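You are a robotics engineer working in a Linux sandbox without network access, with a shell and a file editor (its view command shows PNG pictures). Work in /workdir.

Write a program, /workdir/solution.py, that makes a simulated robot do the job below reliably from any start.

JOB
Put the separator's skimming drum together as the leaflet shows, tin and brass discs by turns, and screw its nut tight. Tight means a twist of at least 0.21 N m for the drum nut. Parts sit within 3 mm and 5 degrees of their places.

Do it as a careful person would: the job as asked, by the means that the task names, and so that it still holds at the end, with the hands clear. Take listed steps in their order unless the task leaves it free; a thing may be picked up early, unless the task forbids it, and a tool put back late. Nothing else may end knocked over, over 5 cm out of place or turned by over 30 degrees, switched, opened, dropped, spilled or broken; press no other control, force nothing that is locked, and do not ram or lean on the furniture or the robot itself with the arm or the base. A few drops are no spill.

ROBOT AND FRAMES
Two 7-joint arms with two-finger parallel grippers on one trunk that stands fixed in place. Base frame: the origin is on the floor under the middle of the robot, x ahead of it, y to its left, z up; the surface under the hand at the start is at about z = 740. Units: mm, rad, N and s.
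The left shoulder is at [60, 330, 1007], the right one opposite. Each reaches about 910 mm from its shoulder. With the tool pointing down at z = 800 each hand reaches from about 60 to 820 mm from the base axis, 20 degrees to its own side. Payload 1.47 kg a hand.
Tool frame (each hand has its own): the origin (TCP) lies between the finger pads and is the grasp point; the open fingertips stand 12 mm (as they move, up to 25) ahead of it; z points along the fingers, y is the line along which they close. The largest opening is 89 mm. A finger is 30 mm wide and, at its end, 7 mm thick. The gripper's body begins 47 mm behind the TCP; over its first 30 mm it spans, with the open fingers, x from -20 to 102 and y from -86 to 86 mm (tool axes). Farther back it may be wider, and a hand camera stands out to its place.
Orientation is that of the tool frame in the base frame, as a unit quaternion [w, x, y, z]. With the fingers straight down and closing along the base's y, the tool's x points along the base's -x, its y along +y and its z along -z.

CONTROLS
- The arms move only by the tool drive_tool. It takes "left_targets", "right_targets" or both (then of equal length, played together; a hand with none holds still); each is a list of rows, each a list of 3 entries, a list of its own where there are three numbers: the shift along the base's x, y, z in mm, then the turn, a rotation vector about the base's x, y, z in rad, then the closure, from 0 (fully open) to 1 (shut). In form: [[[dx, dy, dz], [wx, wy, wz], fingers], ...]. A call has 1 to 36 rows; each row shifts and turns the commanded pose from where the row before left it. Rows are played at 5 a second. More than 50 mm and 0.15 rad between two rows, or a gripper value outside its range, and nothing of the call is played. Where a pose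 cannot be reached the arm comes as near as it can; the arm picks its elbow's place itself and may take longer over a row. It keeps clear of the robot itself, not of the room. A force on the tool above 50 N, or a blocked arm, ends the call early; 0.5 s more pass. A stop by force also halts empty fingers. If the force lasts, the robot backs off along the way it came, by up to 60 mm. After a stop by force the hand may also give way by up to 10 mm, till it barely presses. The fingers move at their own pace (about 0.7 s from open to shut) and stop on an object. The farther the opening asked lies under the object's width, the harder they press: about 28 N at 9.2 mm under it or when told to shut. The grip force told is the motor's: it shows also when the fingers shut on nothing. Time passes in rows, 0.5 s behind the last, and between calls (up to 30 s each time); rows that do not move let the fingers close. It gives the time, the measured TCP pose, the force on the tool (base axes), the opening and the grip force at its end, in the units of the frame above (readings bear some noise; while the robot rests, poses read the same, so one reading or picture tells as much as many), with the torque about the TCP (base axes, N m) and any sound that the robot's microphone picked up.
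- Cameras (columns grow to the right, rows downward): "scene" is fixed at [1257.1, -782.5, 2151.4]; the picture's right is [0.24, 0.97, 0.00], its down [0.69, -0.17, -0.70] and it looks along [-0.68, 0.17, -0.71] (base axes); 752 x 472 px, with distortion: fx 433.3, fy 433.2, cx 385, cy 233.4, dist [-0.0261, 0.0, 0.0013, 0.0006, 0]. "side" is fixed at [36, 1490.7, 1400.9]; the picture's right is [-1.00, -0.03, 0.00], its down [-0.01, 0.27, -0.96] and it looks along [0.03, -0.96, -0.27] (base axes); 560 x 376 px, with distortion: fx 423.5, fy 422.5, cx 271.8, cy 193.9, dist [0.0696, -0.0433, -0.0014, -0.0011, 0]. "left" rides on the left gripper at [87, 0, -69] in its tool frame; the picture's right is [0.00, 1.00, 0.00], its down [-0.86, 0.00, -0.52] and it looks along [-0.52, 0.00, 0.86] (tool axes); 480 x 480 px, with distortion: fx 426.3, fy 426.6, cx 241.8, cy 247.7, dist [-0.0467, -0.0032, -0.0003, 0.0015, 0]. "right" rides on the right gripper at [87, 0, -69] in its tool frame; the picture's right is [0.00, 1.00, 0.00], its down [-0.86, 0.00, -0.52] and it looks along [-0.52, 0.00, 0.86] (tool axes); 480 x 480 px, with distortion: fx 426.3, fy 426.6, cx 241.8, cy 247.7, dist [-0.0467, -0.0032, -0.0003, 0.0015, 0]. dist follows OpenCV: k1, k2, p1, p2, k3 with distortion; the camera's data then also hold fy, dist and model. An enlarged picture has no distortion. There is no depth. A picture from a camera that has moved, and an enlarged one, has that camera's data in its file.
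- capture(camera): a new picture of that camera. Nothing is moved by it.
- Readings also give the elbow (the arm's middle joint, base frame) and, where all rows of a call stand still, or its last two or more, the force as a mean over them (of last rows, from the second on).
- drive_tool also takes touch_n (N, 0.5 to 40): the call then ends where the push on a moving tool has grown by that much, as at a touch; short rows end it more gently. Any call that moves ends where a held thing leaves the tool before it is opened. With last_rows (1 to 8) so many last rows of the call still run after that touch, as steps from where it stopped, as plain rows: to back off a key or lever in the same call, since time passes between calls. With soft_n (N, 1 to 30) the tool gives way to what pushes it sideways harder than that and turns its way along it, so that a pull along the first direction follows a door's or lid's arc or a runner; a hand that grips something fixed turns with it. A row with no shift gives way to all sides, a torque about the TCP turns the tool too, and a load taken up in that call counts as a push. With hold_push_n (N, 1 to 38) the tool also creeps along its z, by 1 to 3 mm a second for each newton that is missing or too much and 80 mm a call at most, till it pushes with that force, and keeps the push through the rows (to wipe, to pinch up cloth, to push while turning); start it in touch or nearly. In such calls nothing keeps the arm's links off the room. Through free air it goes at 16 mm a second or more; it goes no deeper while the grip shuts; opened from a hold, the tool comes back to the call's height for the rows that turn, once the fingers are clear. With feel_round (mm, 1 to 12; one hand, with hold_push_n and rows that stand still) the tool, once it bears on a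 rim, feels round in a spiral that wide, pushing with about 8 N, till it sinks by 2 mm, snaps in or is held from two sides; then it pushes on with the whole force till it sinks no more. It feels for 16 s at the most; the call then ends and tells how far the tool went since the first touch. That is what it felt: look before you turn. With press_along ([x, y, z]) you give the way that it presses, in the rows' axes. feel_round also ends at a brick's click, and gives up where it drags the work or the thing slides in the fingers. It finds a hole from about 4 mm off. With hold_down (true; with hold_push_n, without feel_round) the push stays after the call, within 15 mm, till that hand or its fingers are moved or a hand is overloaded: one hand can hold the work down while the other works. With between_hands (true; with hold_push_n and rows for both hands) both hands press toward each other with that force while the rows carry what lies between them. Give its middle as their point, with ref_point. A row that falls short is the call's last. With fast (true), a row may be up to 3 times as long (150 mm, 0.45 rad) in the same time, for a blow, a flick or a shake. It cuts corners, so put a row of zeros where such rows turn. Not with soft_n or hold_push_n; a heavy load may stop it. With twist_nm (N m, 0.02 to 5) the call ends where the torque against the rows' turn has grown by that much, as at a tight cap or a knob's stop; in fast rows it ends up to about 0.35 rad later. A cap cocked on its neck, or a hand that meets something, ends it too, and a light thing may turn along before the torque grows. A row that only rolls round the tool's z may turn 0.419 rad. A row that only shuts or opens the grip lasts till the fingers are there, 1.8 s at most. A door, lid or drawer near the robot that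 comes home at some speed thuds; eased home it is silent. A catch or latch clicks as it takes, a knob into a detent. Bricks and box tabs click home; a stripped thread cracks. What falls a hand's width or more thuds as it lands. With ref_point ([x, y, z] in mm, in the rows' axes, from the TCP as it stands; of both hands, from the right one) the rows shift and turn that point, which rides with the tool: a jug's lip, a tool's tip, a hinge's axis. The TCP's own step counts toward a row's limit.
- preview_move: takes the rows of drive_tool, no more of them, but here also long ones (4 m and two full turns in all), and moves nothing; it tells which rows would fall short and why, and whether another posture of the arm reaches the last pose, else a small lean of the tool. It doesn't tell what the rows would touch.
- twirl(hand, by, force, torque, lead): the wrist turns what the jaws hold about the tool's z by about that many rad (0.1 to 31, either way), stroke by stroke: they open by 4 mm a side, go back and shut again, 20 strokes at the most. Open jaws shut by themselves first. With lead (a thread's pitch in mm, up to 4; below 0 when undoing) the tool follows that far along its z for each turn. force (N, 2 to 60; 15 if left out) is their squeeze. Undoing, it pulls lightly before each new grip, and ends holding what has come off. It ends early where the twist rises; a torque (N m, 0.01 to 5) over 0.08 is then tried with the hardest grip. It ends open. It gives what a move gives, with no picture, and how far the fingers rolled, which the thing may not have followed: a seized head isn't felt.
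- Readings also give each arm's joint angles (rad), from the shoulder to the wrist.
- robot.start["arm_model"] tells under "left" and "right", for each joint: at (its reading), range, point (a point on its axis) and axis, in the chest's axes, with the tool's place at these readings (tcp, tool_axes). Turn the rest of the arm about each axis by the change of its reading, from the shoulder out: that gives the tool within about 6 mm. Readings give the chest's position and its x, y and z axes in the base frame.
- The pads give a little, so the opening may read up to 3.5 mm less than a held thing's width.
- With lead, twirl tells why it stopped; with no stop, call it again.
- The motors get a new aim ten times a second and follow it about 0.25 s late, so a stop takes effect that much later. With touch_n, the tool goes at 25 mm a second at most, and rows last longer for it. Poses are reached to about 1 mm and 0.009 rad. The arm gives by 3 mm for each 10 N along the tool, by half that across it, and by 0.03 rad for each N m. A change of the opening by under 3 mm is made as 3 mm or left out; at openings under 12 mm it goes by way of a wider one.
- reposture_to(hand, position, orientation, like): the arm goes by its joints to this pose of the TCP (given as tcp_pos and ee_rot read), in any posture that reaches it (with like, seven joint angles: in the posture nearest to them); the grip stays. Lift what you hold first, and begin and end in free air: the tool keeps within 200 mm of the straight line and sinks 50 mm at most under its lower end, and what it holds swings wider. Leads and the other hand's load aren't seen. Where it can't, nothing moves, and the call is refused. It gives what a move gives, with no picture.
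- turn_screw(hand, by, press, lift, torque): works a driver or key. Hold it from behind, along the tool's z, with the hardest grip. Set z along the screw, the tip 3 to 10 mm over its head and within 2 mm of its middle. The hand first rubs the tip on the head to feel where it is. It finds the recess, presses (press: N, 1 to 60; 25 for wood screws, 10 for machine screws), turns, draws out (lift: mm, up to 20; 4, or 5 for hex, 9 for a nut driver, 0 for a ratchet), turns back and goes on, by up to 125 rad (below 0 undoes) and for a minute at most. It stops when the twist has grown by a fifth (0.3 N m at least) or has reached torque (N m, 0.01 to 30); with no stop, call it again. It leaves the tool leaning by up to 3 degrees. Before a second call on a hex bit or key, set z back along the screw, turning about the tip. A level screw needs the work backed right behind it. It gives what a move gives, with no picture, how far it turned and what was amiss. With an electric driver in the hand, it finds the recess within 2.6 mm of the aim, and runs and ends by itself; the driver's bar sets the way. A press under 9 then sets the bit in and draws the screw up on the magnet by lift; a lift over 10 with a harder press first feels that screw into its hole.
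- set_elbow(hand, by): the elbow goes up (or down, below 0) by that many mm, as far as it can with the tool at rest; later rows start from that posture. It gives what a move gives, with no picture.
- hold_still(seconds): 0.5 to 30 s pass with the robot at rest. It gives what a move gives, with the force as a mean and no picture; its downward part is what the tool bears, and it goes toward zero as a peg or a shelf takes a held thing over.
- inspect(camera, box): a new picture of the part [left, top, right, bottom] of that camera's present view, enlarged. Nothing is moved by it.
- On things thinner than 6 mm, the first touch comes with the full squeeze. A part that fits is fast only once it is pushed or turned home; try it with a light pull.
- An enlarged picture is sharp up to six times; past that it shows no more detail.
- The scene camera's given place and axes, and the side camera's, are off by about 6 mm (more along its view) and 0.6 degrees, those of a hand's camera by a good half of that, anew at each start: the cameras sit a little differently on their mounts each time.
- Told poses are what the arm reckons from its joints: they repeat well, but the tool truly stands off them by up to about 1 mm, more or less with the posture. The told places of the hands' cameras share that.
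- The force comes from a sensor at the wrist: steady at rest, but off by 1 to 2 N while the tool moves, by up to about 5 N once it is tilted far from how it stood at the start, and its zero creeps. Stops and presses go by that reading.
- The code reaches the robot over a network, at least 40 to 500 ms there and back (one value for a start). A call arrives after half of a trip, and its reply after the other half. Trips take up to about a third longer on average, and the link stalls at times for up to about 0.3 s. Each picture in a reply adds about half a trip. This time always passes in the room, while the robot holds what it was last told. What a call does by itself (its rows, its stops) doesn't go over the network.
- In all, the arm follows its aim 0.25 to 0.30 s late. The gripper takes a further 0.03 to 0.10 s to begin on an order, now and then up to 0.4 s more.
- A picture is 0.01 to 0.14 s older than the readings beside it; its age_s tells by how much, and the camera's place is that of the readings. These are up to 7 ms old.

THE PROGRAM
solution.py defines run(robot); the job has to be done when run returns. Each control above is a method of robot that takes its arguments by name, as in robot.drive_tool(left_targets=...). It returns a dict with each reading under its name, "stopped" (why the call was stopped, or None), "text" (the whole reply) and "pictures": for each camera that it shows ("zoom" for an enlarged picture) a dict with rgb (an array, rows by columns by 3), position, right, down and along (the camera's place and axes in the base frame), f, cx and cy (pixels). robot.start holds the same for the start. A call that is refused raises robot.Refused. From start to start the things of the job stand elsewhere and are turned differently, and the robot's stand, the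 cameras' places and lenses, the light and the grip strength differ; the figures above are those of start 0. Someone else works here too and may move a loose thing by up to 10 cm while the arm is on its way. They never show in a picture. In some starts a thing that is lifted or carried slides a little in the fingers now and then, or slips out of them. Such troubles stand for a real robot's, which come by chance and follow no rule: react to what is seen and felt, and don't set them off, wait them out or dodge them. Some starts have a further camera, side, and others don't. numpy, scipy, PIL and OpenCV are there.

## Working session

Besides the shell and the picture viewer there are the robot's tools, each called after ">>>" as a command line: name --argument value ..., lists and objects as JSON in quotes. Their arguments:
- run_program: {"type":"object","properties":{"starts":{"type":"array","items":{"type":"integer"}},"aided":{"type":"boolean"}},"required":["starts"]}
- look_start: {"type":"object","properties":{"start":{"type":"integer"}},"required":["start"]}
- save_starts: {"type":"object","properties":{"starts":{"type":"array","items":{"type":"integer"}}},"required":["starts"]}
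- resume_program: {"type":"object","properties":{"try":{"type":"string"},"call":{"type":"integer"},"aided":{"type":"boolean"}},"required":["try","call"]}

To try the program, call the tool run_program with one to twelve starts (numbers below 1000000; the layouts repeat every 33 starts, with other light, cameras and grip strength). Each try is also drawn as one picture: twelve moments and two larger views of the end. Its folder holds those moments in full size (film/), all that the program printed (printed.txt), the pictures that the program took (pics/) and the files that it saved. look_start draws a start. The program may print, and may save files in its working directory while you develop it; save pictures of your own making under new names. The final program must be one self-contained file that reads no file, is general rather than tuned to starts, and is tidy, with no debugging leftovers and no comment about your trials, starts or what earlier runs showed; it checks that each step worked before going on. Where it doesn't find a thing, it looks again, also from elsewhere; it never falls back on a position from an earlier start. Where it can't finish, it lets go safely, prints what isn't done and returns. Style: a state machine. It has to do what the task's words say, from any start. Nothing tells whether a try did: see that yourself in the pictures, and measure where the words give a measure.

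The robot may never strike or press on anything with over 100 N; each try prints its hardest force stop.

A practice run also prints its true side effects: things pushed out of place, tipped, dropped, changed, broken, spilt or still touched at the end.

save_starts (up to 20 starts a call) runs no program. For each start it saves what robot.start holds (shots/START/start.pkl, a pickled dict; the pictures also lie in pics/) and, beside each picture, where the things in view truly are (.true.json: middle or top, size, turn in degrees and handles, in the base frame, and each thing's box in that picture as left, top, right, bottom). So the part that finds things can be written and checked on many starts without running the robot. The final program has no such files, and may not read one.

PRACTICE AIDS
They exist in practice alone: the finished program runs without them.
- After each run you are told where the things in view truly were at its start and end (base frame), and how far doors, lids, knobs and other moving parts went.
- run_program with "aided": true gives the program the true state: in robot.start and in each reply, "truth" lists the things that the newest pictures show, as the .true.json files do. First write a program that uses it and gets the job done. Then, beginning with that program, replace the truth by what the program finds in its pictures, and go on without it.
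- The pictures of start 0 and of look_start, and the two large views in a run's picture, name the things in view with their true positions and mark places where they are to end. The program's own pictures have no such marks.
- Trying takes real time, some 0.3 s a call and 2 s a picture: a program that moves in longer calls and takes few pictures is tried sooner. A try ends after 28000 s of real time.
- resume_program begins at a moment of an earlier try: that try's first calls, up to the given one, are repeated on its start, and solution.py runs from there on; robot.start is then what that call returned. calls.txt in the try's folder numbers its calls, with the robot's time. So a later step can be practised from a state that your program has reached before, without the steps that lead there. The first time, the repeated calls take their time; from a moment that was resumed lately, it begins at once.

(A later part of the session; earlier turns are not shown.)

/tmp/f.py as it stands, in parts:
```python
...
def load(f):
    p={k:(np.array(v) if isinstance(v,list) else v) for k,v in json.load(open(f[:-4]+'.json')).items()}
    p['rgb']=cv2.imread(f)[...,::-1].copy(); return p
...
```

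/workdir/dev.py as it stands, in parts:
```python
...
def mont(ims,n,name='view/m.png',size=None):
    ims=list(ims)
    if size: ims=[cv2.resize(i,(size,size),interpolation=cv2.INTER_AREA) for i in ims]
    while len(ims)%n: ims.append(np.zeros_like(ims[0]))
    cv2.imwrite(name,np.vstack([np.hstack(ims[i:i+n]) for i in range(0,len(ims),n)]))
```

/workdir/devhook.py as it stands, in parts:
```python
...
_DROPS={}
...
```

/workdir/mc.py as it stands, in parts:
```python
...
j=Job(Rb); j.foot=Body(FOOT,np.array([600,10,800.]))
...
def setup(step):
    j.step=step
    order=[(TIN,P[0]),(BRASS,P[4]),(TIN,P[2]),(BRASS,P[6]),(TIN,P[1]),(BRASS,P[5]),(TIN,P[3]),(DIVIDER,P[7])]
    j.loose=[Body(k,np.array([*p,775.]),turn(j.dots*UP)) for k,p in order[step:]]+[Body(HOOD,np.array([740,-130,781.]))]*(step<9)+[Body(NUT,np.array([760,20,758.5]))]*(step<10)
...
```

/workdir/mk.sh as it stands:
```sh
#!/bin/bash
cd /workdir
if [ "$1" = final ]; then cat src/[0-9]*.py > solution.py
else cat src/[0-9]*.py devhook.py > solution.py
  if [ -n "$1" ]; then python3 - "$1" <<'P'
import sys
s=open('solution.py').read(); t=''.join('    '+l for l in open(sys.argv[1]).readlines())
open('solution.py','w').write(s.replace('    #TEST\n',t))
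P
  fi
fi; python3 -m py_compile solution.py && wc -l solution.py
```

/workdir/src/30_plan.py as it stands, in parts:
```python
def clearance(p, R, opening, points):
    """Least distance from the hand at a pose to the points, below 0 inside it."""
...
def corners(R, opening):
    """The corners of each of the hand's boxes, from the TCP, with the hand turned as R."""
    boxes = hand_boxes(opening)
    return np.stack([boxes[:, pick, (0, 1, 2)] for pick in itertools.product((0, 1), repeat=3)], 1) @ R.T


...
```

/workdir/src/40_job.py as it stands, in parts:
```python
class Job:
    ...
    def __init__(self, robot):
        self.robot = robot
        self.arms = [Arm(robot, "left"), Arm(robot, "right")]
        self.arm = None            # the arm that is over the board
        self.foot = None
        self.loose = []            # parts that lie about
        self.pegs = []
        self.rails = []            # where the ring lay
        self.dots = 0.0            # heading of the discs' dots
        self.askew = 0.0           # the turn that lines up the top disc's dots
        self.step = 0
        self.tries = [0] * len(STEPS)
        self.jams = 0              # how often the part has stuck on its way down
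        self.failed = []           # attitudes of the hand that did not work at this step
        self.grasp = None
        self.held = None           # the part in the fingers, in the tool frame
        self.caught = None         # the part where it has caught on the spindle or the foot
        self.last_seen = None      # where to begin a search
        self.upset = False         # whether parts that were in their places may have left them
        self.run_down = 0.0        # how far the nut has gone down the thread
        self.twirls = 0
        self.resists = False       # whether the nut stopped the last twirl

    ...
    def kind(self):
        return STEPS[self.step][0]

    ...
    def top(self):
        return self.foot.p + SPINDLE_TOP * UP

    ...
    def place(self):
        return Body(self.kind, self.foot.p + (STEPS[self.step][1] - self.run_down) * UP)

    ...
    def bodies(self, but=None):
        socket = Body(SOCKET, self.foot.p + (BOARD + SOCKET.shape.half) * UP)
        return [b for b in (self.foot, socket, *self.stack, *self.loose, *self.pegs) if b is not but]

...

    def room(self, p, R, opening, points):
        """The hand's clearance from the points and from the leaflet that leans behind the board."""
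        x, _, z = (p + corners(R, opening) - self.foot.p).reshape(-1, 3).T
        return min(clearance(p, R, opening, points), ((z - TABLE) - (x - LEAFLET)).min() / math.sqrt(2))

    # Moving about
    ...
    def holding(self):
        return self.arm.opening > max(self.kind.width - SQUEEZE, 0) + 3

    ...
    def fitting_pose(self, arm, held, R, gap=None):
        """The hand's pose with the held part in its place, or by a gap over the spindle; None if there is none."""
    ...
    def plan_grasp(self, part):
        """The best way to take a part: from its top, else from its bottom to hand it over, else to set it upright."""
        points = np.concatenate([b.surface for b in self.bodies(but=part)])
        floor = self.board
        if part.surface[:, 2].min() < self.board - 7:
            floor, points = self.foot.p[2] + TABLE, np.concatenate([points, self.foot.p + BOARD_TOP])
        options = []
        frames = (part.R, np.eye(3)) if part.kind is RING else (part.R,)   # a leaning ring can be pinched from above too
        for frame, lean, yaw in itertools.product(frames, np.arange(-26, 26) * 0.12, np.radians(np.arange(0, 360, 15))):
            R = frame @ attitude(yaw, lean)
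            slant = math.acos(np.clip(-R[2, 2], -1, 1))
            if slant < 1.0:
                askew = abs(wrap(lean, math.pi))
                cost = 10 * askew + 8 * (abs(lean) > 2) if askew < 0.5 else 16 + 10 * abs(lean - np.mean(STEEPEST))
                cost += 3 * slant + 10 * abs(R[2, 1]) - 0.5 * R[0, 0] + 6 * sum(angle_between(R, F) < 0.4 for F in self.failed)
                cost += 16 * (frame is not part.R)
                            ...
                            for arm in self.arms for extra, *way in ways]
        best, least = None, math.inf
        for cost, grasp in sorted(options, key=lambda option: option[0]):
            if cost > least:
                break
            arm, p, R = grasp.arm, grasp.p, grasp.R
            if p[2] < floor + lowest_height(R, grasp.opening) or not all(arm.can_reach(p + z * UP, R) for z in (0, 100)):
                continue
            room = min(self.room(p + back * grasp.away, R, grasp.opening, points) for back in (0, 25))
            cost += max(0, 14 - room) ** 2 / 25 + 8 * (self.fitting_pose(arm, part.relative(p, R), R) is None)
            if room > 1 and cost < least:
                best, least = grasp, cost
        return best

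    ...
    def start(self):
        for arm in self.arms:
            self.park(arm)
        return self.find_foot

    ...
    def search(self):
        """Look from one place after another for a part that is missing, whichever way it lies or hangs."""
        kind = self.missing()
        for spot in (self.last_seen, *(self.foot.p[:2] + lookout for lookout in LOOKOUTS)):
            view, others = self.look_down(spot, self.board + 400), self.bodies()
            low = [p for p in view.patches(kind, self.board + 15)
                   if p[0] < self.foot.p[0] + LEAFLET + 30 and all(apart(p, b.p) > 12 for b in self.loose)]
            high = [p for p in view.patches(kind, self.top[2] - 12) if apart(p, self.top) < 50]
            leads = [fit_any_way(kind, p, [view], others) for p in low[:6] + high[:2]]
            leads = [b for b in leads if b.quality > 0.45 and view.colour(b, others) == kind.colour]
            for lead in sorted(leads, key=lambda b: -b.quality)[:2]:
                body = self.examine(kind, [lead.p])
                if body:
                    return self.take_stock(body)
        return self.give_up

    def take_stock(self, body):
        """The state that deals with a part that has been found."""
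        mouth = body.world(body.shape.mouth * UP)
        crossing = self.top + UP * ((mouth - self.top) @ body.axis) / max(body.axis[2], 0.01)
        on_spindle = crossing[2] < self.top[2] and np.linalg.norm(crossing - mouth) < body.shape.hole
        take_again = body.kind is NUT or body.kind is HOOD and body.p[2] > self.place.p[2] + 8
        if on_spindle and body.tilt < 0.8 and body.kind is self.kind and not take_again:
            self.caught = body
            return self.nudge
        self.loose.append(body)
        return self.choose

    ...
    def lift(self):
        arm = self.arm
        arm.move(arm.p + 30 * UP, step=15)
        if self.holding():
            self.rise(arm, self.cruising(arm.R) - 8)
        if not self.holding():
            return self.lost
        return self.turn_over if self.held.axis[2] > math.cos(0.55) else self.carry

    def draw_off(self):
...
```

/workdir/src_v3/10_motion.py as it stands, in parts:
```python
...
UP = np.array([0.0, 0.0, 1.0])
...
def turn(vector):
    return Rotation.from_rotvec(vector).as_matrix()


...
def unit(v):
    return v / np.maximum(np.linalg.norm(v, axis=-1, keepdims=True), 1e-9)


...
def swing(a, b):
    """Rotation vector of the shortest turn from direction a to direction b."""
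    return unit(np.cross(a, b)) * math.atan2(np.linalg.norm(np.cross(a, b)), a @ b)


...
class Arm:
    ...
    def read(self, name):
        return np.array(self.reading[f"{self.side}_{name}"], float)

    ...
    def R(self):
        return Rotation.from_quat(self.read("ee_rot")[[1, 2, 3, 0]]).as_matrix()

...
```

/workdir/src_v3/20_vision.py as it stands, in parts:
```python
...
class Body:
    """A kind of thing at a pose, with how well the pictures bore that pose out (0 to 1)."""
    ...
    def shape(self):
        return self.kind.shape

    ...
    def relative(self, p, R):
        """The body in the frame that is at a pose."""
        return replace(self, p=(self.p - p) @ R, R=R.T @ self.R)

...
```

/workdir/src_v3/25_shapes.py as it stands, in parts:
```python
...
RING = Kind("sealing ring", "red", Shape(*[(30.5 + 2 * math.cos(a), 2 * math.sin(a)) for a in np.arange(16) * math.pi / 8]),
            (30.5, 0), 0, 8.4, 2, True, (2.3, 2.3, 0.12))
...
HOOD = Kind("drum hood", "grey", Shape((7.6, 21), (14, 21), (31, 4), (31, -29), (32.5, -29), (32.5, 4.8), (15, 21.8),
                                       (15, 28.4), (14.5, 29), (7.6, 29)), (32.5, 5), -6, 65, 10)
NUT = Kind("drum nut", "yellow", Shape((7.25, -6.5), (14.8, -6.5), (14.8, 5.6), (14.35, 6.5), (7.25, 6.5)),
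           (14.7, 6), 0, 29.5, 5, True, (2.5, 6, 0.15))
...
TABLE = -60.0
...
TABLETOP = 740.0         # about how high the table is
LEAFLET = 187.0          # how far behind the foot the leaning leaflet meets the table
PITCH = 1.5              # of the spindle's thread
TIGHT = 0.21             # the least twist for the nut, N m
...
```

```bash
cd /workdir && cat > flat.py <<'E'
import sys,re,glob
for d in sorted(x for a in sys.argv[1:] for x in glob.glob(f'runs/{a}_start*')):
    try: L=open(d+'/trace.txt').read().split('\n')
    except FileNotFoundError: continue
    g=None; out=[]
    for i,l in enumerate(L):
        m=re.search(r'grasp (\w+) \[\s*(\S+)\s+(\S+)\s+(\S+?)\s*\] z \[(.*?)\] x',l)
        if m: g=(m.group(1),float(m.group(2)),float(m.group(3)),float(m.group(4)),round(abs(float(m.group(5).split()[2]))))
        m=re.search(r' GRIP (\d+)',l)
        if m and 1<=int(m.group(1))<=8 and g and g[3]<781:
            rows=[]; j=i+1; res='?'
            while not re.search(r' (CARRY|LOST|CHOOSE|TURN_OVER) ',L[j]):
                mm=re.search(r'drive_tool \w+ \[\S+ \S+ (\S+)\] F \[\S+ \S+ (\S+)\] w (\S+) gf (\S+)(.*)',L[j])
                if mm: rows.append(mm.groups())
                j+=1
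            res=L[j].split()[2]
            if len(rows)>=4: print(d[5:],g[0][0],'plan %.1f c%d'%(g[3],g[4]),'down',rows[2][0],'T' if 'TOUCH' in rows[2][4] else '-','shut z',rows[3][0],'F',rows[3][1],'w',rows[3][2],res)
E
python3 flat.py 048 051
```

```text
048_start200 l plan 769.7 c100 down 769.9 - shut z 800.2 F -0.8 w 53.3 LOST
048_start200 l plan 773.4 c100 down 772.8 - shut z 803.2 F -0.7 w 53.3 TURN_OVER
048_start200 r plan 762.9 c100 down 759.4 T shut z 763.0 F 4.5 w 54.1 CARRY
048_start200 l plan 775.4 c100 down 771.6 - shut z 774.6 F 7.9 w 53.3 CARRY
048_start200 r plan 775.7 c100 down 772.3 - shut z 774.8 F 3.0 w 53.6 CARRY
048_start201 l plan 780.8 c100 down 782.2 - shut z 812.2 F -0.6 w 54.0 CARRY
048_start201 r plan 780.9 c100 down 783.6 - shut z 812.9 F -0.4 w 54.0 CARRY
048_start201 r plan 774.4 c100 down 773.0 - shut z 803.2 F 0.4 w 52.9 TURN_OVER
048_start201 r plan 780.3 c100 down 782.9 - shut z 813.2 F 0.1 w 54.0 LOST
048_start201 r plan 779.8 c100 down 783.7 - shut z 814.1 F 0.2 w 54.0 CARRY
048_start201 r plan 775.1 c100 down 771.2 - shut z 774.1 F 6.1 w 53.2 CARRY
048_start201 r plan 780.2 c100 down 783.1 - shut z 812.7 F -0.3 w 54.0 LOST
048_start202 l plan 775.0 c100 down 771.2 - shut z 774.3 F 3.2 w 53.6 CARRY
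048_start202 l plan 774.9 c100 down 770.7 - shut z 774.2 F 4.5 w 54.0 CARRY
048_start202 r plan 779.8 c100 down 783.3 - shut z 813.7 F -0.6 w 54.0 CARRY
048_start202 l plan 777.5 c59 down 779.0 - shut z 809.3 F 0.8 w 53.6 TURN_OVER
048_start202 l plan 780.9 c94 down 779.2 T shut z 780.5 F 3.1 w 29.3 LOST
048_start202 l plan 780.6 c94 down 779.0 T shut z 780.5 F 1.9 w 29.6 LOST
048_start202 l plan 780.7 c94 down 779.2 T shut z 780.8 F 3.0 w 29.3 CARRY
048_start202 l plan 779.0 c100 down 781.5 T shut z 782.3 F 2.9 w 29.3 CARRY
048_start203 r plan 780.0 c100 down 782.6 - shut z 812.4 F -0.4 w 53.2 CARRY
048_start203 r plan 779.6 c100 down 783.1 - shut z 812.4 F -0.9 w 53.9 CARRY
048_start203 r plan 774.7 c100 down 771.3 - shut z 774.6 F 5.3 w 53.9 LOST
048_start203 r plan 774.8 c100 down 771.4 T shut z 782.5 F 15.9 w 42.9 CHOOSE
048_start203 r plan 774.4 c100 down 771.3 - shut z 774.4 F 2.2 w 53.9 CARRY
048_start203 r plan 779.3 c100 down 782.4 - shut z 812.1 F -1.3 w 53.9 CARRY
048_start203 l plan 774.3 c100 down 773.6 - shut z 802.6 F -0.1 w 53.7 TURN_OVER
048_start203 l plan 777.8 c78 down 777.8 - shut z 807.4 F 0.0 w 53.7 TURN_OVER
048_start203 l plan 773.0 c100 down 772.8 - shut z 802.9 F 0.4 w 53.7 TURN_OVER
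048_start203 r plan 780.9 c100 down 782.1 - shut z 812.2 F -1.0 w 53.9 CARRY
048_start203 l plan 762.9 c100 down 759.1 - shut z 762.6 F 7.3 w 53.2 CARRY
051_start212 r plan 775.4 c100 down 771.4 - shut z 774.2 F 5.1 w 54.1 CARRY
051_start213 l plan 776.2 c100 down 772.1 - shut z 780.8 F 8.4 w 46.4 CHOOSE
051_start213 l plan 775.4 c100 down 771.5 - shut z 775.5 F 3.4 w 53.2 LOST
051_start213 l plan 776.1 c100 down 771.4 T shut z 778.5 F 9.2 w 50.8 LOST
051_start213 l plan 775.9 c100 down 772.1 - shut z 774.7 F 2.9 w 54.0 LOST
051_start213 l plan 776.0 c100 down 771.5 - shut z 781.0 F 4.8 w 48.8 LOST
051_start213 l plan 775.8 c100 down 771.6 - shut z 779.4 F 8.8 w 50.4 LOST
051_start213 l plan 776.0 c100 down 771.5 - shut z 774.6 F 3.1 w 53.2 CARRY
051_start213 r plan 780.8 c100 down 782.9 - shut z 812.7 F 0.0 w 54.0 CARRY
051_start213 l plan 774.4 c100 down 770.8 T shut z 774.5 F 2.7 w 53.6 CARRY
051_start213 l plan 774.9 c100 down 771.2 - shut z 774.5 F 4.9 w 53.2 CARRY
051_start214 r plan 780.9 c100 down 782.6 - shut z 812.5 F 0.0 w 54.0 CARRY
051_start216 l plan 774.2 c100 down 770.9 T shut z 774.5 F 4.3 w 54.1 CARRY
051_start217 r plan 775.8 c100 down 772.1 - shut z 774.3 F 2.4 w 53.8 CARRY
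051_start217 r plan 776.1 c100 down 772.8 - shut z 773.9 F 2.2 w 53.1 CARRY
```

```bash
cd /workdir && python3 - <<'P'
def edit(f,pairs):
    s=open(f).read()
    for a,b in pairs:
        assert s.count(a)==1,(a,s.count(a)); s=s.replace(a,b)
    open(f,'w').write(s)
edit('src/25_shapes.py',[
("""LEAFLET = 187.0          # how far behind the foot the leaning leaflet meets the table
""","""LEAFLET = (187, 225)     # between how far behind the foot the leaning leaflet meets the table
""")])
edit('src/40_job.py',[
("""        self.dots = 0.0            # heading""","""        self.leaflet = LEAFLET[0]  # how near behind the foot the leaflet may stand
        self.dots = 0.0            # heading"""),
("""        x, _, z = (p + corners(R, opening) - self.foot.p).reshape(-1, 3).T
        return min(clearance(p, R, opening, points), ((z - TABLE) - (x - LEAFLET)).min() / math.sqrt(2))
""","""        return min(clearance(p, R, opening, points), (self.leaflet - self.setback(p + corners(R, opening))) / math.sqrt(2))
"""),
("""    def room(self, p, R, opening, points):""","""    def setback(self, points):
        \"\"\"How far behind the foot a leaflet would meet the table if it just touched these points.\"\"\"
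        x, _, z = (points - self.foot.p).reshape(-1, 3).T
        return (x - (z - TABLE)).max()

    def room(self, p, R, opening, points):"""),
("""p[0] < self.foot.p[0] + LEAFLET + 30 and""","""p[0] < self.foot.p[0] + LEAFLET[1] and"""),
("""            cost += max(0, 14 - room) ** 2 / 25 + 8 * (self.fitting_pose(arm, part.relative(p, R), R) is None)
            if room > 1 and cost < least:
""","""            if room < -1.5:
                continue
            cost += max(0, 14 - room) ** 2 / 25 + 40 * (room < 1) + 8 * (self.fitting_pose(arm, part.relative(p, R), R) is None)
            if cost < least:
"""),
("""        on_spindle = crossing[2] < self.top[2] and np.linalg.norm(crossing - mouth) < body.shape.hole
        take_again = body.kind is NUT or body.kind is HOOD and body.p[2] > self.place.p[2] + 8
        if on_spindle and body.tilt < 0.8 and body.kind is self.kind and not take_again:
            self.caught = body
            return self.nudge
        self.loose.append(body)
""","""        if body.kind is self.kind and crossing[2] < self.top[2] and np.linalg.norm(crossing - mouth) < body.shape.hole:
            over = body.p[2] - self.place.p[2]
            if body.kind is NUT and body.tilt < 0.25:
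                self.run_down -= over
                return self.screw   # it may have taken the thread, and a pull at it would tip the drum
            if body.kind is not NUT and body.tilt < 0.8 and (body.kind is not HOOD or over < 8):
                self.caught = body
                return self.nudge
        self.leaflet = np.clip(self.setback(body.surface), self.leaflet, LEAFLET[1])
        self.loose.append(body)
"""),
("""        if not self.holding():
            return self.lost
        return self.turn_over if""","""        if not self.holding():
            self.failed.append(self.grasp.R)
            return self.lost
        return self.turn_over if"""),
])
P
cat > cases.py <<'E'
exec(open('mc.py').read().split("if __name__")[0])
def case(step,b):
    setup(step); j.leaflet=LEAFLET[0]; t=time.time(); j.take_stock(b); g=j.plan_grasp(b)
    pts=np.concatenate([x.surface for x in j.bodies(but=b)])
    print(b.kind.name,b.p,'leaflet %.0f'%j.leaflet,g and (g.arm.side,g.p.round(),g.R[:,2].round(2),g.R[:,0].round(2),g.shift,g.play,g.wall,round(j.room(g.p,g.R,g.opening,pts),1)),'%.1fs'%(time.time()-t))
case(0,Body(RING,np.array([623.2,122.8,771.]),turn(swing(UP,unit(np.array([-0.53,-0.03,0.85]))))))
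for p in ((798,86),(798,-100),(805,10),(796,200)): case(10,Body(NUT,np.array([*p,746.5])))
case(10,Body(NUT,np.array([803,-12,755.]),turn([1.57,0,0])))
case(10,Body(NUT,np.array([803,-12,755.]),turn([0,0,0.9])@turn([1.57,0,0])))
case(10,Body(NUT,np.array([803,-12,755.]),turn([0,1.57,0])))
case(9,Body(HOOD,np.array([795,-12,784.5]),turn([1.57,0,0])))
case(9,Body(HOOD,np.array([780,-12,784.5]),turn([0,1.57,0])))
E
python3 cases.py
```

```text
sealing ring [623.2 122.8 771. ] leaflet 187 ('left', array([647., 129., 809.]), array([ 0.03, -0.12, -0.99]), array([ 0.26, -0.96,  0.12]), 0, 12, -1, -1.5) 3.4s
drum nut [798.   86.  746.5] leaflet 213 ('left', array([795.,  86., 770.]), array([ 0.46, -0.  , -0.89]), array([ 0.89, -0.  ,  0.46]), 0, 16, 0, np.float64(7.1)) 0.3s
drum nut [ 798.  -100.   746.5] leaflet 213 ('right', array([ 795., -100.,  770.]), array([ 0.46, -0.  , -0.89]), array([ 0.89, -0.  ,  0.46]), 0, 16, 0, np.float64(7.1)) 0.3s
drum nut [805.   10.  746.5] leaflet 220 ('left', array([802.,  10., 770.]), array([ 0.46, -0.  , -0.89]), array([ 0.89, -0.  ,  0.46]), 0, 16, 0, np.float64(7.1)) 0.2s
drum nut [796.  200.  746.5] leaflet 211 ('left', array([796., 200., 769.]), array([ 0.35, -0.  , -0.94]), array([ 0.94, -0.  ,  0.35]), 0, 16, 0, np.float64(3.9)) 0.4s
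drum nut [803. -12. 755.] leaflet 209 None 0.5s
drum nut [803. -12. 755.] leaflet 210 ('left', array([798.,  -8., 775.]), array([ 0.51, -0.41, -0.76]), array([ 0.59, -0.47,  0.65]), 0, 16, 0, np.float64(-1.0)) 0.7s
drum nut [803. -12. 755.] leaflet 209 ('right', array([799., -12., 776.]), array([ 0.56, -0.  , -0.83]), array([0.83, 0.  , 0.56]), 0, 16, 0, np.float64(6.8)) 0.4s
drum hood [795.  -12.  784.5] leaflet 196 ('right', array([792.,  -8., 796.]), array([ 0.17,  0.75, -0.64]), array([ 0.19, -0.66, -0.73]), 0, 16, 0, np.float64(1.1)) 0.2s
drum hood [780.  -12.  784.5] leaflet 187 ('right', array([777., -12., 797.]), array([ 0.45, -0.  , -0.89]), array([0.89, 0.  , 0.45]), 0, 16, 0, 11.6) 0.3s
```

```bash
cd /workdir && python3 - <<'P'
from dev import *
ims=[]
for s in (0,1,2,3):
    f=f'shots/{s}/pics/000_side'
    if not os.path.exists(f+'.png'): continue
    j=json.load(open(f+'.json')); im=cv2.imread(f+'.png')
    ax=np.array([j['right'],j['down'],j['along']]); K=np.array([[j['f'],0,j['cx']],[0,j.get('fy',j['f']),j['cy']],[0,0,1]])
    y0=[t for t in json.load(open(f'shots/{s}/pics/000_scene.true.json')) if t['name']=='drum foot'][0]['centre'][1]
    def pr(P): return cv2.projectPoints((np.array(P,float)-j['position'])@ax.T,np.zeros(3),np.zeros(3),K,np.array(j['dist'],float))[0][:,0]
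    c=pr([[860,y0,830]])[0]; z=5
    big=cv2.warpAffine(im,np.array([[z,0,300-c[0]*z],[0,z,300-c[1]*z]]),(600,600),flags=cv2.INTER_CUBIC)
    for deg,col in ((45,(255,0,255)),(60,(0,255,255))):
        P=[[812+t*math.cos(math.radians(deg)),y0+125,740+t*math.sin(math.radians(deg))] for t in range(0,260,10)]
        for u in pr(P): cv2.circle(big,tuple(int(t) for t in (u-c)*z+300),2,col,-1)
    ims.append(big)
mont(ims[:2],2)
P
```

```text
Traceback (most recent call last):
  File "<stdin>", line 8, in <module>
TypeError: string indices must be integers, not 'str'
```

View /workdir/view/m.png

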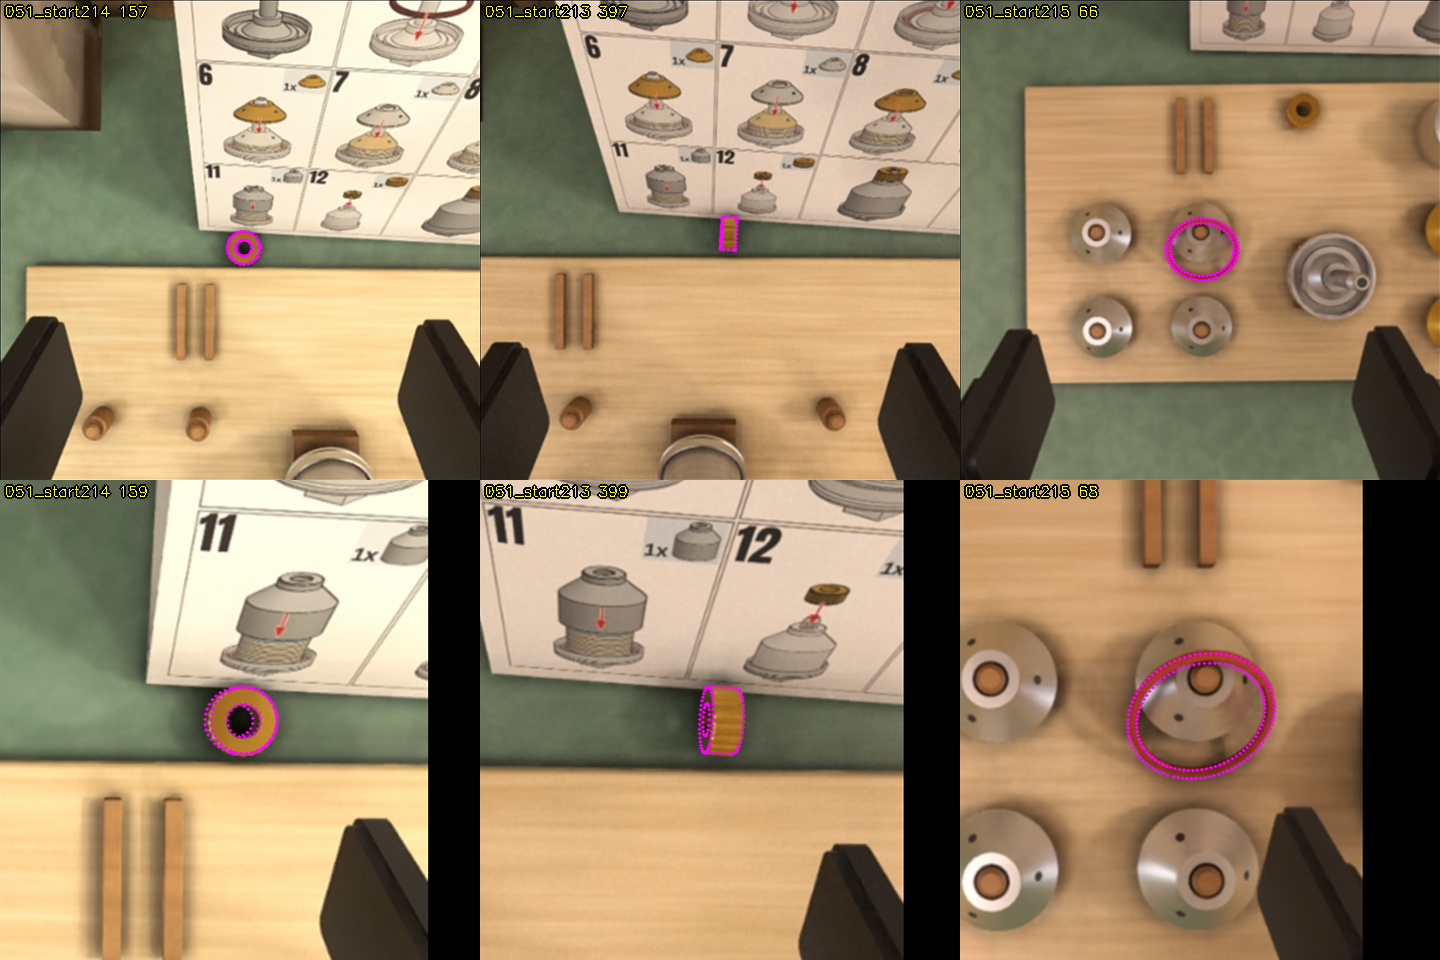

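```bash
cd /workdir && python3 - <<'P'
from dev import *
ims=[]
for s in range(8):
    f=f'shots/{s}/pics/000_side'
    if not os.path.exists(f+'.png'): continue
    j=json.load(open(f+'.json')); im=cv2.imread(f+'.png')
    ax=np.array([j['right'],j['down'],j['along']]); K=np.array([[j['f'],0,j['cx']],[0,j.get('fy',j['f']),j['cy']],[0,0,1]])
    T=json.load(open(f'shots/{s}/pics/000_scene.true.json'))['things']
    t=[t for t in T if t['name']=='drum foot']
    if not t: continue
    y0=(t[0].get('centre') or t[0].get('middle'))[1]
    def pr(P): return cv2.projectPoints((np.array(P,float)-j['position'])@ax.T,np.zeros(3),np.zeros(3),K,np.array(j['dist'],float))[0][:,0]
    c=pr([[860,y0,830]])[0]; z=5
    big=cv2.warpAffine(im,np.array([[z,0,250-c[0]*z],[0,z,250-c[1]*z]]),(500,500),flags=cv2.INTER_CUBIC)
    for deg,col in ((45,(255,0,255)),(60,(0,255,255))):
        P=[[812+t*math.cos(math.radians(deg)),y0+125,740+t*math.sin(math.radians(deg))] for t in range(0,260,10)]
        for u in pr(P): cv2.circle(big,tuple(int(t) for t in (u-c)*z+250),2,col,-1)
    ims.append(big)
mont(ims[:3],3)
P
```

```text
(no output)
```

View /workdir/view/m.png

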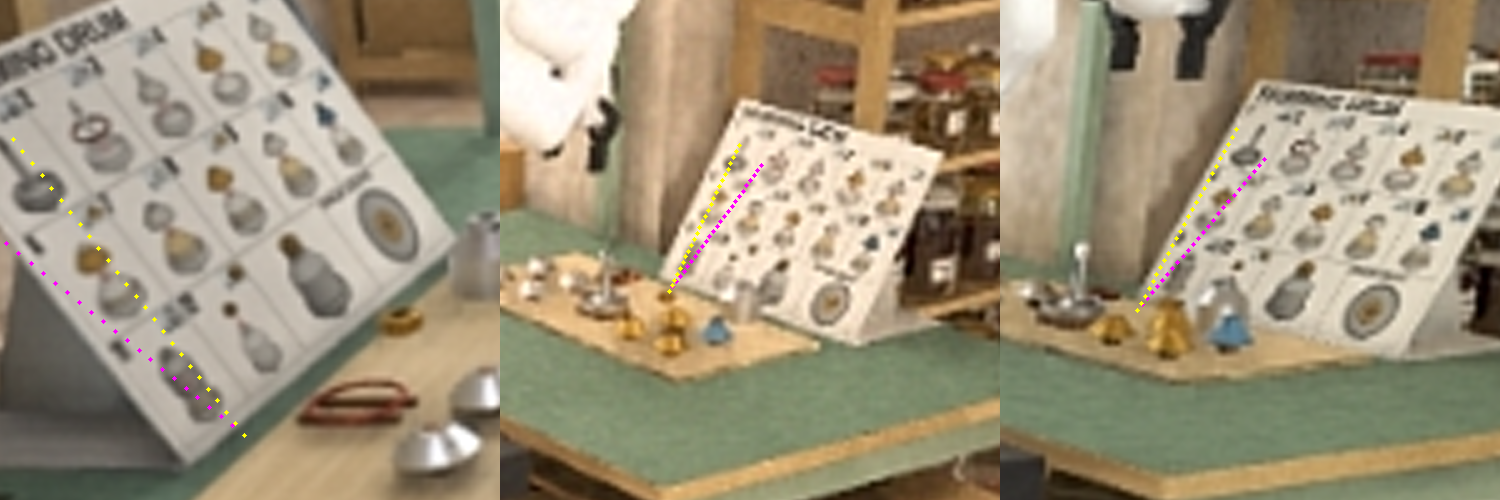

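```bash
cd /workdir && cat > nominal.py <<'E'
exec(open('mc.py').read().split("if __name__")[0])
def true_room(g,x0=798):
    c=(g.p+corners(g.R,g.opening)).reshape(-1,3); return ((x0+(c[:,2]-740)*0.577-c[:,0])*0.866).min()
def case(step,b):
    setup(step); j.loose=[x for x in j.loose if x.kind is not b.kind]+[b]; j.leaflet=LEAFLET[0]; g=j.plan_grasp(b)
    print(b.kind.name,b.p,g and (g.arm.side,g.p.round(),g.R[:,2].round(2),g.R[:,0].round(2),g.shift,g.play,'true room %.0f'%true_room(g)))
case(0,Body(RING,np.array([730,130,762.])))
for p in ((725,10),(750,10),(765,40),(775,-20),(778,10)): case(10,Body(NUT,np.array([*p,758.5])))
for p in ((730,-110),(750,-150),(766,-207),(766,-110),(700,-50)): case(9,Body(HOOD,np.array([*p,781.])))
E
python3 nominal.py; python3 - <<'P'
def edit(f,pairs):
    s=open(f).read()
    for a,b in pairs:
        assert s.count(a)==1,(a,s.count(a)); s=s.replace(a,b)
    open(f,'w').write(s)
edit('/workdir/src/25_shapes.py',[
("""LEAFLET = (187, 225)     # between how far behind the foot the leaning leaflet meets the table
""","""LEAFLET = (194, 225)     # between how far behind the foot the leaning leaflet meets the table
LEAFLET_SLOPE = 1.05
""")])
edit('/workdir/src/40_job.py',[
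("""(self.leaflet - self.setback(p + corners(R, opening))) / math.sqrt(2))
""","""(self.leaflet - self.setback(p + corners(R, opening))) * math.sin(LEAFLET_SLOPE))
"""),
("""        return (x - (z - TABLE)).max()
""","""        return (x - (z - TABLE) / math.tan(LEAFLET_SLOPE)).max()
""")])
P
echo; python3 nominal.py; python3 cases.py
```

```text
sealing ring [730. 130. 762.] ('left', array([730., 158., 785.]), array([ 0.,  0., -1.]), array([ 1., -0.,  0.]), 0, 12, 'true room 25')
drum nut [725.   10.  758.5] ('left', array([728.,  10., 781.]), array([ 0.24, -0.  , -0.97]), array([ 0.97, -0.  ,  0.24]), 0, 16, 'true room 52')
drum nut [750.   10.  758.5] ('left', array([753.,   9., 781.]), array([ 0.23, -0.06, -0.97]), array([ 0.94, -0.25,  0.24]), 0, 16, 'true room 26')
drum nut [765.   40.  758.5] ('left', array([768.,  39., 781.]), array([ 0.23, -0.06, -0.97]), array([ 0.94, -0.25,  0.24]), 0, 16, 'true room 13')
drum nut [775.  -20.  758.5] ('right', array([775., -20., 781.]), array([ 0.35, -0.  , -0.94]), array([ 0.94, -0.  ,  0.35]), 0, 16, 'true room 13')
drum nut [778.   10.  758.5] ('left', array([775.,  10., 782.]), array([ 0.46, -0.  , -0.89]), array([ 0.89, -0.  ,  0.46]), 0, 16, 'true room 13')
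drum hood [ 730. -110.  781.] ('right', array([ 734., -110.,  785.]), array([ 0.12, -0.  , -0.99]), array([ 0.99, -0.  ,  0.12]), 0, 16, 'true room 35')
drum hood [ 750. -150.  781.] ('right', array([ 754., -150.,  785.]), array([ 0.12, -0.  , -0.99]), array([ 0.99, -0.  ,  0.12]), 0, 16, 'true room 18')
drum hood [ 766. -207.  781.] ('right', array([ 770., -207.,  785.]), array([ 0.12, -0.  , -0.99]), array([ 0.99, -0.  ,  0.12]), 0, 16, 'true room 4')
drum hood [ 766. -110.  781.] ('right', array([ 771., -110.,  786.]), array([ 0.24, -0.  , -0.97]), array([ 0.97, -0.  ,  0.24]), 0, 16, 'true room 17')
drum hood [700. -50. 781.] ('right', array([700., -50., 785.]), array([ 0.,  0., -1.]), array([ 1., -0.,  0.]), 0, 16, 'true room 51')

sealing ring [730. 130. 762.] ('left', array([730., 158., 785.]), array([ 0.,  0., -1.]), array([ 1., -0.,  0.]), 0, 12, 'true room 25')
drum nut [725.   10.  758.5] ('left', array([728.,  10., 781.]), array([ 0.24, -0.  , -0.97]), array([ 0.97, -0.  ,  0.24]), 0, 16, 'true room 52')
drum nut [750.   10.  758.5] ('left', array([753.,   9., 781.]), array([ 0.23, -0.06, -0.97]), array([ 0.94, -0.25,  0.24]), 0, 16, 'true room 26')
drum nut [765.   40.  758.5] ('left', array([768.,  39., 781.]), array([ 0.23, -0.06, -0.97]), array([ 0.94, -0.25,  0.24]), 0, 16, 'true room 13')
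drum nut [775.  -20.  758.5] ('right', array([775., -20., 781.]), array([ 0.35, -0.  , -0.94]), array([ 0.94, -0.  ,  0.35]), 0, 16, 'true room 13')
drum nut [778.   10.  758.5] ('left', array([775.,  10., 782.]), array([ 0.46, -0.  , -0.89]), array([ 0.89, -0.  ,  0.46]), 0, 16, 'true room 13')
drum hood [ 730. -110.  781.] ('right', array([ 734., -110.,  785.]), array([ 0.12, -0.  , -0.99]), array([ 0.99, -0.  ,  0.12]), 0, 16, 'true room 35')
drum hood [ 750. -150.  781.] ('right', array([ 754., -150.,  785.]), array([ 0.12, -0.  , -0.99]), array([ 0.99, -0.  ,  0.12]), 0, 16, 'true room 18')
drum hood [ 766. -207.  781.] ('right', array([ 769., -208.,  785.]), array([ 0.12, -0.03, -0.99]), array([-0.96,  0.26, -0.12]), 0, 16, 'true room 16')
drum hood [ 766. -110.  781.] ('right', array([ 771., -110.,  786.]), array([ 0.24, -0.  , -0.97]), array([ 0.97, -0.  ,  0.24]), 0, 16, 'true room 17')
drum hood [700. -50. 781.] ('right', array([700., -50., 785.]), array([ 0.,  0., -1.]), array([ 1., -0.,  0.]), 0, 16, 'true room 51')
sealing ring [623.2 122.8 771. ] leaflet 194 ('left', array([647., 129., 809.]), array([ 0.03, -0.12, -0.99]), array([ 0.26, -0.96,  0.12]), 0, 12, -1, -1.5) 3.2s
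drum nut [798.   86.  746.5] leaflet 213 ('left', array([795.,  86., 770.]), array([ 0.46, -0.  , -0.89]), array([ 0.89, -0.  ,  0.46]), 0, 16, 0, np.float64(2.7)) 0.4s
drum nut [ 798.  -100.   746.5] leaflet 213 ('right', array([ 795., -100.,  770.]), array([ 0.46, -0.  , -0.89]), array([ 0.89, -0.  ,  0.46]), 0, 16, 0, np.float64(2.7)) 0.4s
drum nut [805.   10.  746.5] leaflet 220 ('left', array([802.,  10., 770.]), array([ 0.46, -0.  , -0.89]), array([ 0.89, -0.  ,  0.46]), 0, 16, 0, np.float64(2.7)) 0.4s
drum nut [796.  200.  746.5] leaflet 211 ('left', array([793., 200., 770.]), array([ 0.46, -0.  , -0.89]), array([ 0.89, -0.  ,  0.46]), 0, 16, 0, np.float64(2.7)) 0.6s
drum nut [803. -12. 755.] leaflet 211 None 0.5s
drum nut [803. -12. 755.] leaflet 212 ('right', array([793., -10., 774.]), array([ 0.69, -0.32, -0.65]), array([ 0.41, -0.57,  0.71]), 0, 8, 0, np.float64(0.7)) 0.7s
drum nut [803. -12. 755.] leaflet 209 ('right', array([794., -12., 774.]), array([ 0.74, -0.  , -0.67]), array([0.67, 0.  , 0.74]), 0, 16, 0, np.float64(4.3)) 0.7s
drum hood [795.  -12.  784.5] leaflet 207 ('right', array([789.,  -8., 795.]), array([ 0.33,  0.75, -0.57]), array([-0.38,  0.66,  0.65]), 0, 16, 0, np.float64(1.0)) 0.6s
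drum hood [780.  -12.  784.5] leaflet 194 ('right', array([777., -12., 797.]), array([ 0.45, -0.  , -0.89]), array([0.89, 0.  , 0.45]), 0, 16, 0, 11.6) 0.3s
```

```bash
cd /workdir && python3 - <<'P'
def edit(f,pairs):
    s=open(f).read()
    for a,b in pairs:
        assert s.count(a)==1,(a,s.count(a)); s=s.replace(a,b)
    open(f,'w').write(s)
edit('/workdir/src/40_job.py',[
("""        self.leaflet = LEAFLET[0]  # how near behind the foot the leaflet may stand
""",""),
("""        self.leaflet = np.clip(self.setback(body.surface), self.leaflet, LEAFLET[1])
""",""),
("""    def room(self, p, R, opening, points):""","""    def room(self, p, R, opening, points, leaflet=LEAFLET[0]):"""),
("""(self.leaflet - self.setback(""","""(leaflet - self.setback("""),
("""        options = []
""","""        leaflet = np.clip(self.setback(part.surface), *LEAFLET)
        options = []
"""),
("""grasp.opening, points) for back in (0, 25))""","""grasp.opening, points, leaflet) for back in (0, 25))"""),
])
edit('/workdir/src/25_shapes.py',[("""LEAFLET = (194, 225)     # between how far behind the foot the leaning leaflet meets the table
LEAFLET_SLOPE = 1.05
""","""LEAFLET = (194, 225)     # how far behind the foot the leaning leaflet meets the table, at least and at most
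LEAFLET_SLOPE = 1.05     # its angle with the table
""")])
P
sed -i 's/j.leaflet=LEAFLET\[0\]; //; s/j.leaflet,/0,/' cases.py nominal.py; python3 cases.py | cut -c1-150; sed -n '/def plan_grasp/,/def plan_set_down/p' src/40_job.py; sed -n '/def take_stock/,/def choose/p' src/40_job.py
cat > t_drop8.txt <<'E'
_r=_random.Random(round(float(robot.start['left_tcp_pos'][0])*10))
_d=lambda:_r.choice([('carry',1,_r.uniform(.05,.95)),('carry',1,_r.uniform(.05,.95)),('carry',1,_r.uniform(.4,.95)),('lift',2,_r.uniform(.3,1)),('align',1,_r.uniform(.1,.6))])
_n=lambda:_r.choice([('carry',1,_r.uniform(.05,.6)),('carry',1,_r.uniform(.05,.6)),('lift',2,_r.uniform(.3,1))])
for _k in range(10): _DROPS[_k]=[_d() for _ in range({0:1,9:1}.get(_k,0))]
_DROPS[10]=[_n() for _ in range(8)]+[_d() for _ in range(3)]
_lost=job.lost
def lost():
    job.tries=[0]*11; job.failed=[]; return _lost()
job.lost=lost
E
./mk.sh t_drop8.txt
```

```text
sealing ring [623.2 122.8 771. ] leaflet 0 ('left', array([647., 129., 809.]), array([ 0.03, -0.12, -0.99]), array([ 0.26, -0.96,  0.12]), 0, 12, -1, 
drum nut [798.   86.  746.5] leaflet 0 ('left', array([795.,  86., 770.]), array([ 0.46, -0.  , -0.89]), array([ 0.89, -0.  ,  0.46]), 0, 16, 0, np.fl
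drum nut [ 798.  -100.   746.5] leaflet 0 ('right', array([ 795., -100.,  770.]), array([ 0.46, -0.  , -0.89]), array([ 0.89, -0.  ,  0.46]), 0, 16, 0
drum nut [805.   10.  746.5] leaflet 0 ('left', array([802.,  10., 770.]), array([ 0.46, -0.  , -0.89]), array([ 0.89, -0.  ,  0.46]), 0, 16, 0, np.fl
drum nut [796.  200.  746.5] leaflet 0 ('left', array([793., 200., 770.]), array([ 0.46, -0.  , -0.89]), array([ 0.89, -0.  ,  0.46]), 0, 16, 0, np.fl
drum nut [803. -12. 755.] leaflet 0 None 0.4s
drum nut [803. -12. 755.] leaflet 0 ('right', array([793., -10., 774.]), array([ 0.69, -0.32, -0.65]), array([ 0.41, -0.57,  0.71]), 0, 8, 0, np.float
drum nut [803. -12. 755.] leaflet 0 ('right', array([794., -12., 774.]), array([ 0.74, -0.  , -0.67]), array([0.67, 0.  , 0.74]), 0, 16, 0, np.float64
drum hood [795.  -12.  784.5] leaflet 0 ('right', array([789.,  -8., 795.]), array([ 0.33,  0.75, -0.57]), array([-0.38,  0.66,  0.65]), 0, 16, 0, np.
drum hood [780.  -12.  784.5] leaflet 0 ('right', array([777., -12., 797.]), array([ 0.45, -0.  , -0.89]), array([0.89, 0.  , 0.45]), 0, 16, 0, 11.6) 
    def plan_grasp(self, part):
        """The best way to take a part: from its top, else from its bottom to hand it over, else to set it upright."""
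        points = np.concatenate([b.surface for b in self.bodies(but=part)])
        floor = self.board
        if part.surface[:, 2].min() < self.board - 7:
            floor, points = self.foot.p[2] + TABLE, np.concatenate([points, self.foot.p + BOARD_TOP])
        leaflet = np.clip(self.setback(part.surface), *LEAFLET)
        options = []
        frames = (part.R, np.eye(3)) if part.kind is RING else (part.R,)   # a leaning ring can be pinched from above too
        for frame, lean, yaw in itertools.product(frames, np.arange(-26, 26) * 0.12, np.radians(np.arange(0, 360, 15))):
            R = frame @ attitude(yaw, lean)
            slant = math.acos(np.clip(-R[2, 2], -1, 1))
            if slant < 1.0:
                askew = abs(wrap(lean, math.pi))
                cost = 10 * askew + 8 * (abs(lean) > 2) if askew < 0.5 else 16 + 10 * abs(lean - np.mean(STEEPEST))
                cost += 3 * slant + 10 * abs(R[2, 1]) - 0.5 * R[0, 0] + 6 * sum(angle_between(R, F) < 0.4 for F in self.failed)
                cost += 16 * (frame is not part.R)
                if part.kind is RING:
                    ways = [(0, wall, 0, 12) for wall in (-1, 1) if askew < 0.5]
                else:
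                    shifts = (0, -8, 8, -15, 15) if part.kind is HOOD and askew > 1.2 else (0, -8, 8)
                    ways = [(abs(shift) / 2 + 16 - play, 0, shift, play) for shift in shifts for play in (16, 8)]
                options += [(cost + extra + apart(part.p, arm.shoulder) / 100, Grasp(arm, part, R, *way, floor))
                            for arm in self.arms for extra, *way in ways]
        best, least = None, math.inf
        for cost, grasp in sorted(options, key=lambda option: option[0]):
            if cost > least:
                break
            arm, p, R = grasp.arm, grasp.p, grasp.R
            if p[2] < floor + lowest_height(R, grasp.opening) or not all(arm.can_reach(p + z * UP, R) for z in (0, 100)):
                continue
            room = min(self.room(p + back * grasp.away, R, grasp.opening, points, leaflet) for back in (0, 25))
            if room < -1.5:
                continue
            cost += max(0, 14 - room) ** 2 / 25 + 40 * (room < 1) + 8 * (self.fitting_pose(arm, part.relative(p, R), R) is None)
            if cost < least:
                best, least = grasp, cost
        return best

    def plan_set_down(self):
    def take_stock(self, body):
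        """The state that deals with a part that has been found."""
        mouth = body.world(body.shape.mouth * UP)
        crossing = self.top + UP * ((mouth - self.top) @ body.axis) / max(body.axis[2], 0.01)
        if body.kind is self.kind and crossing[2] < self.top[2] and np.linalg.norm(crossing - mouth) < body.shape.hole:
            over = body.p[2] - self.place.p[2]
            if body.kind is NUT and body.tilt < 0.25:
                self.run_down -= over
                return self.screw   # it may have taken the thread, and a pull at it would tip the drum
            if body.kind is not NUT and body.tilt < 0.8 and (body.kind is not HOOD or over < 8):
                self.caught = body
                return self.nudge
        self.loose.append(body)
        return self.choose

    def choose(self):
1346 solution.py
```

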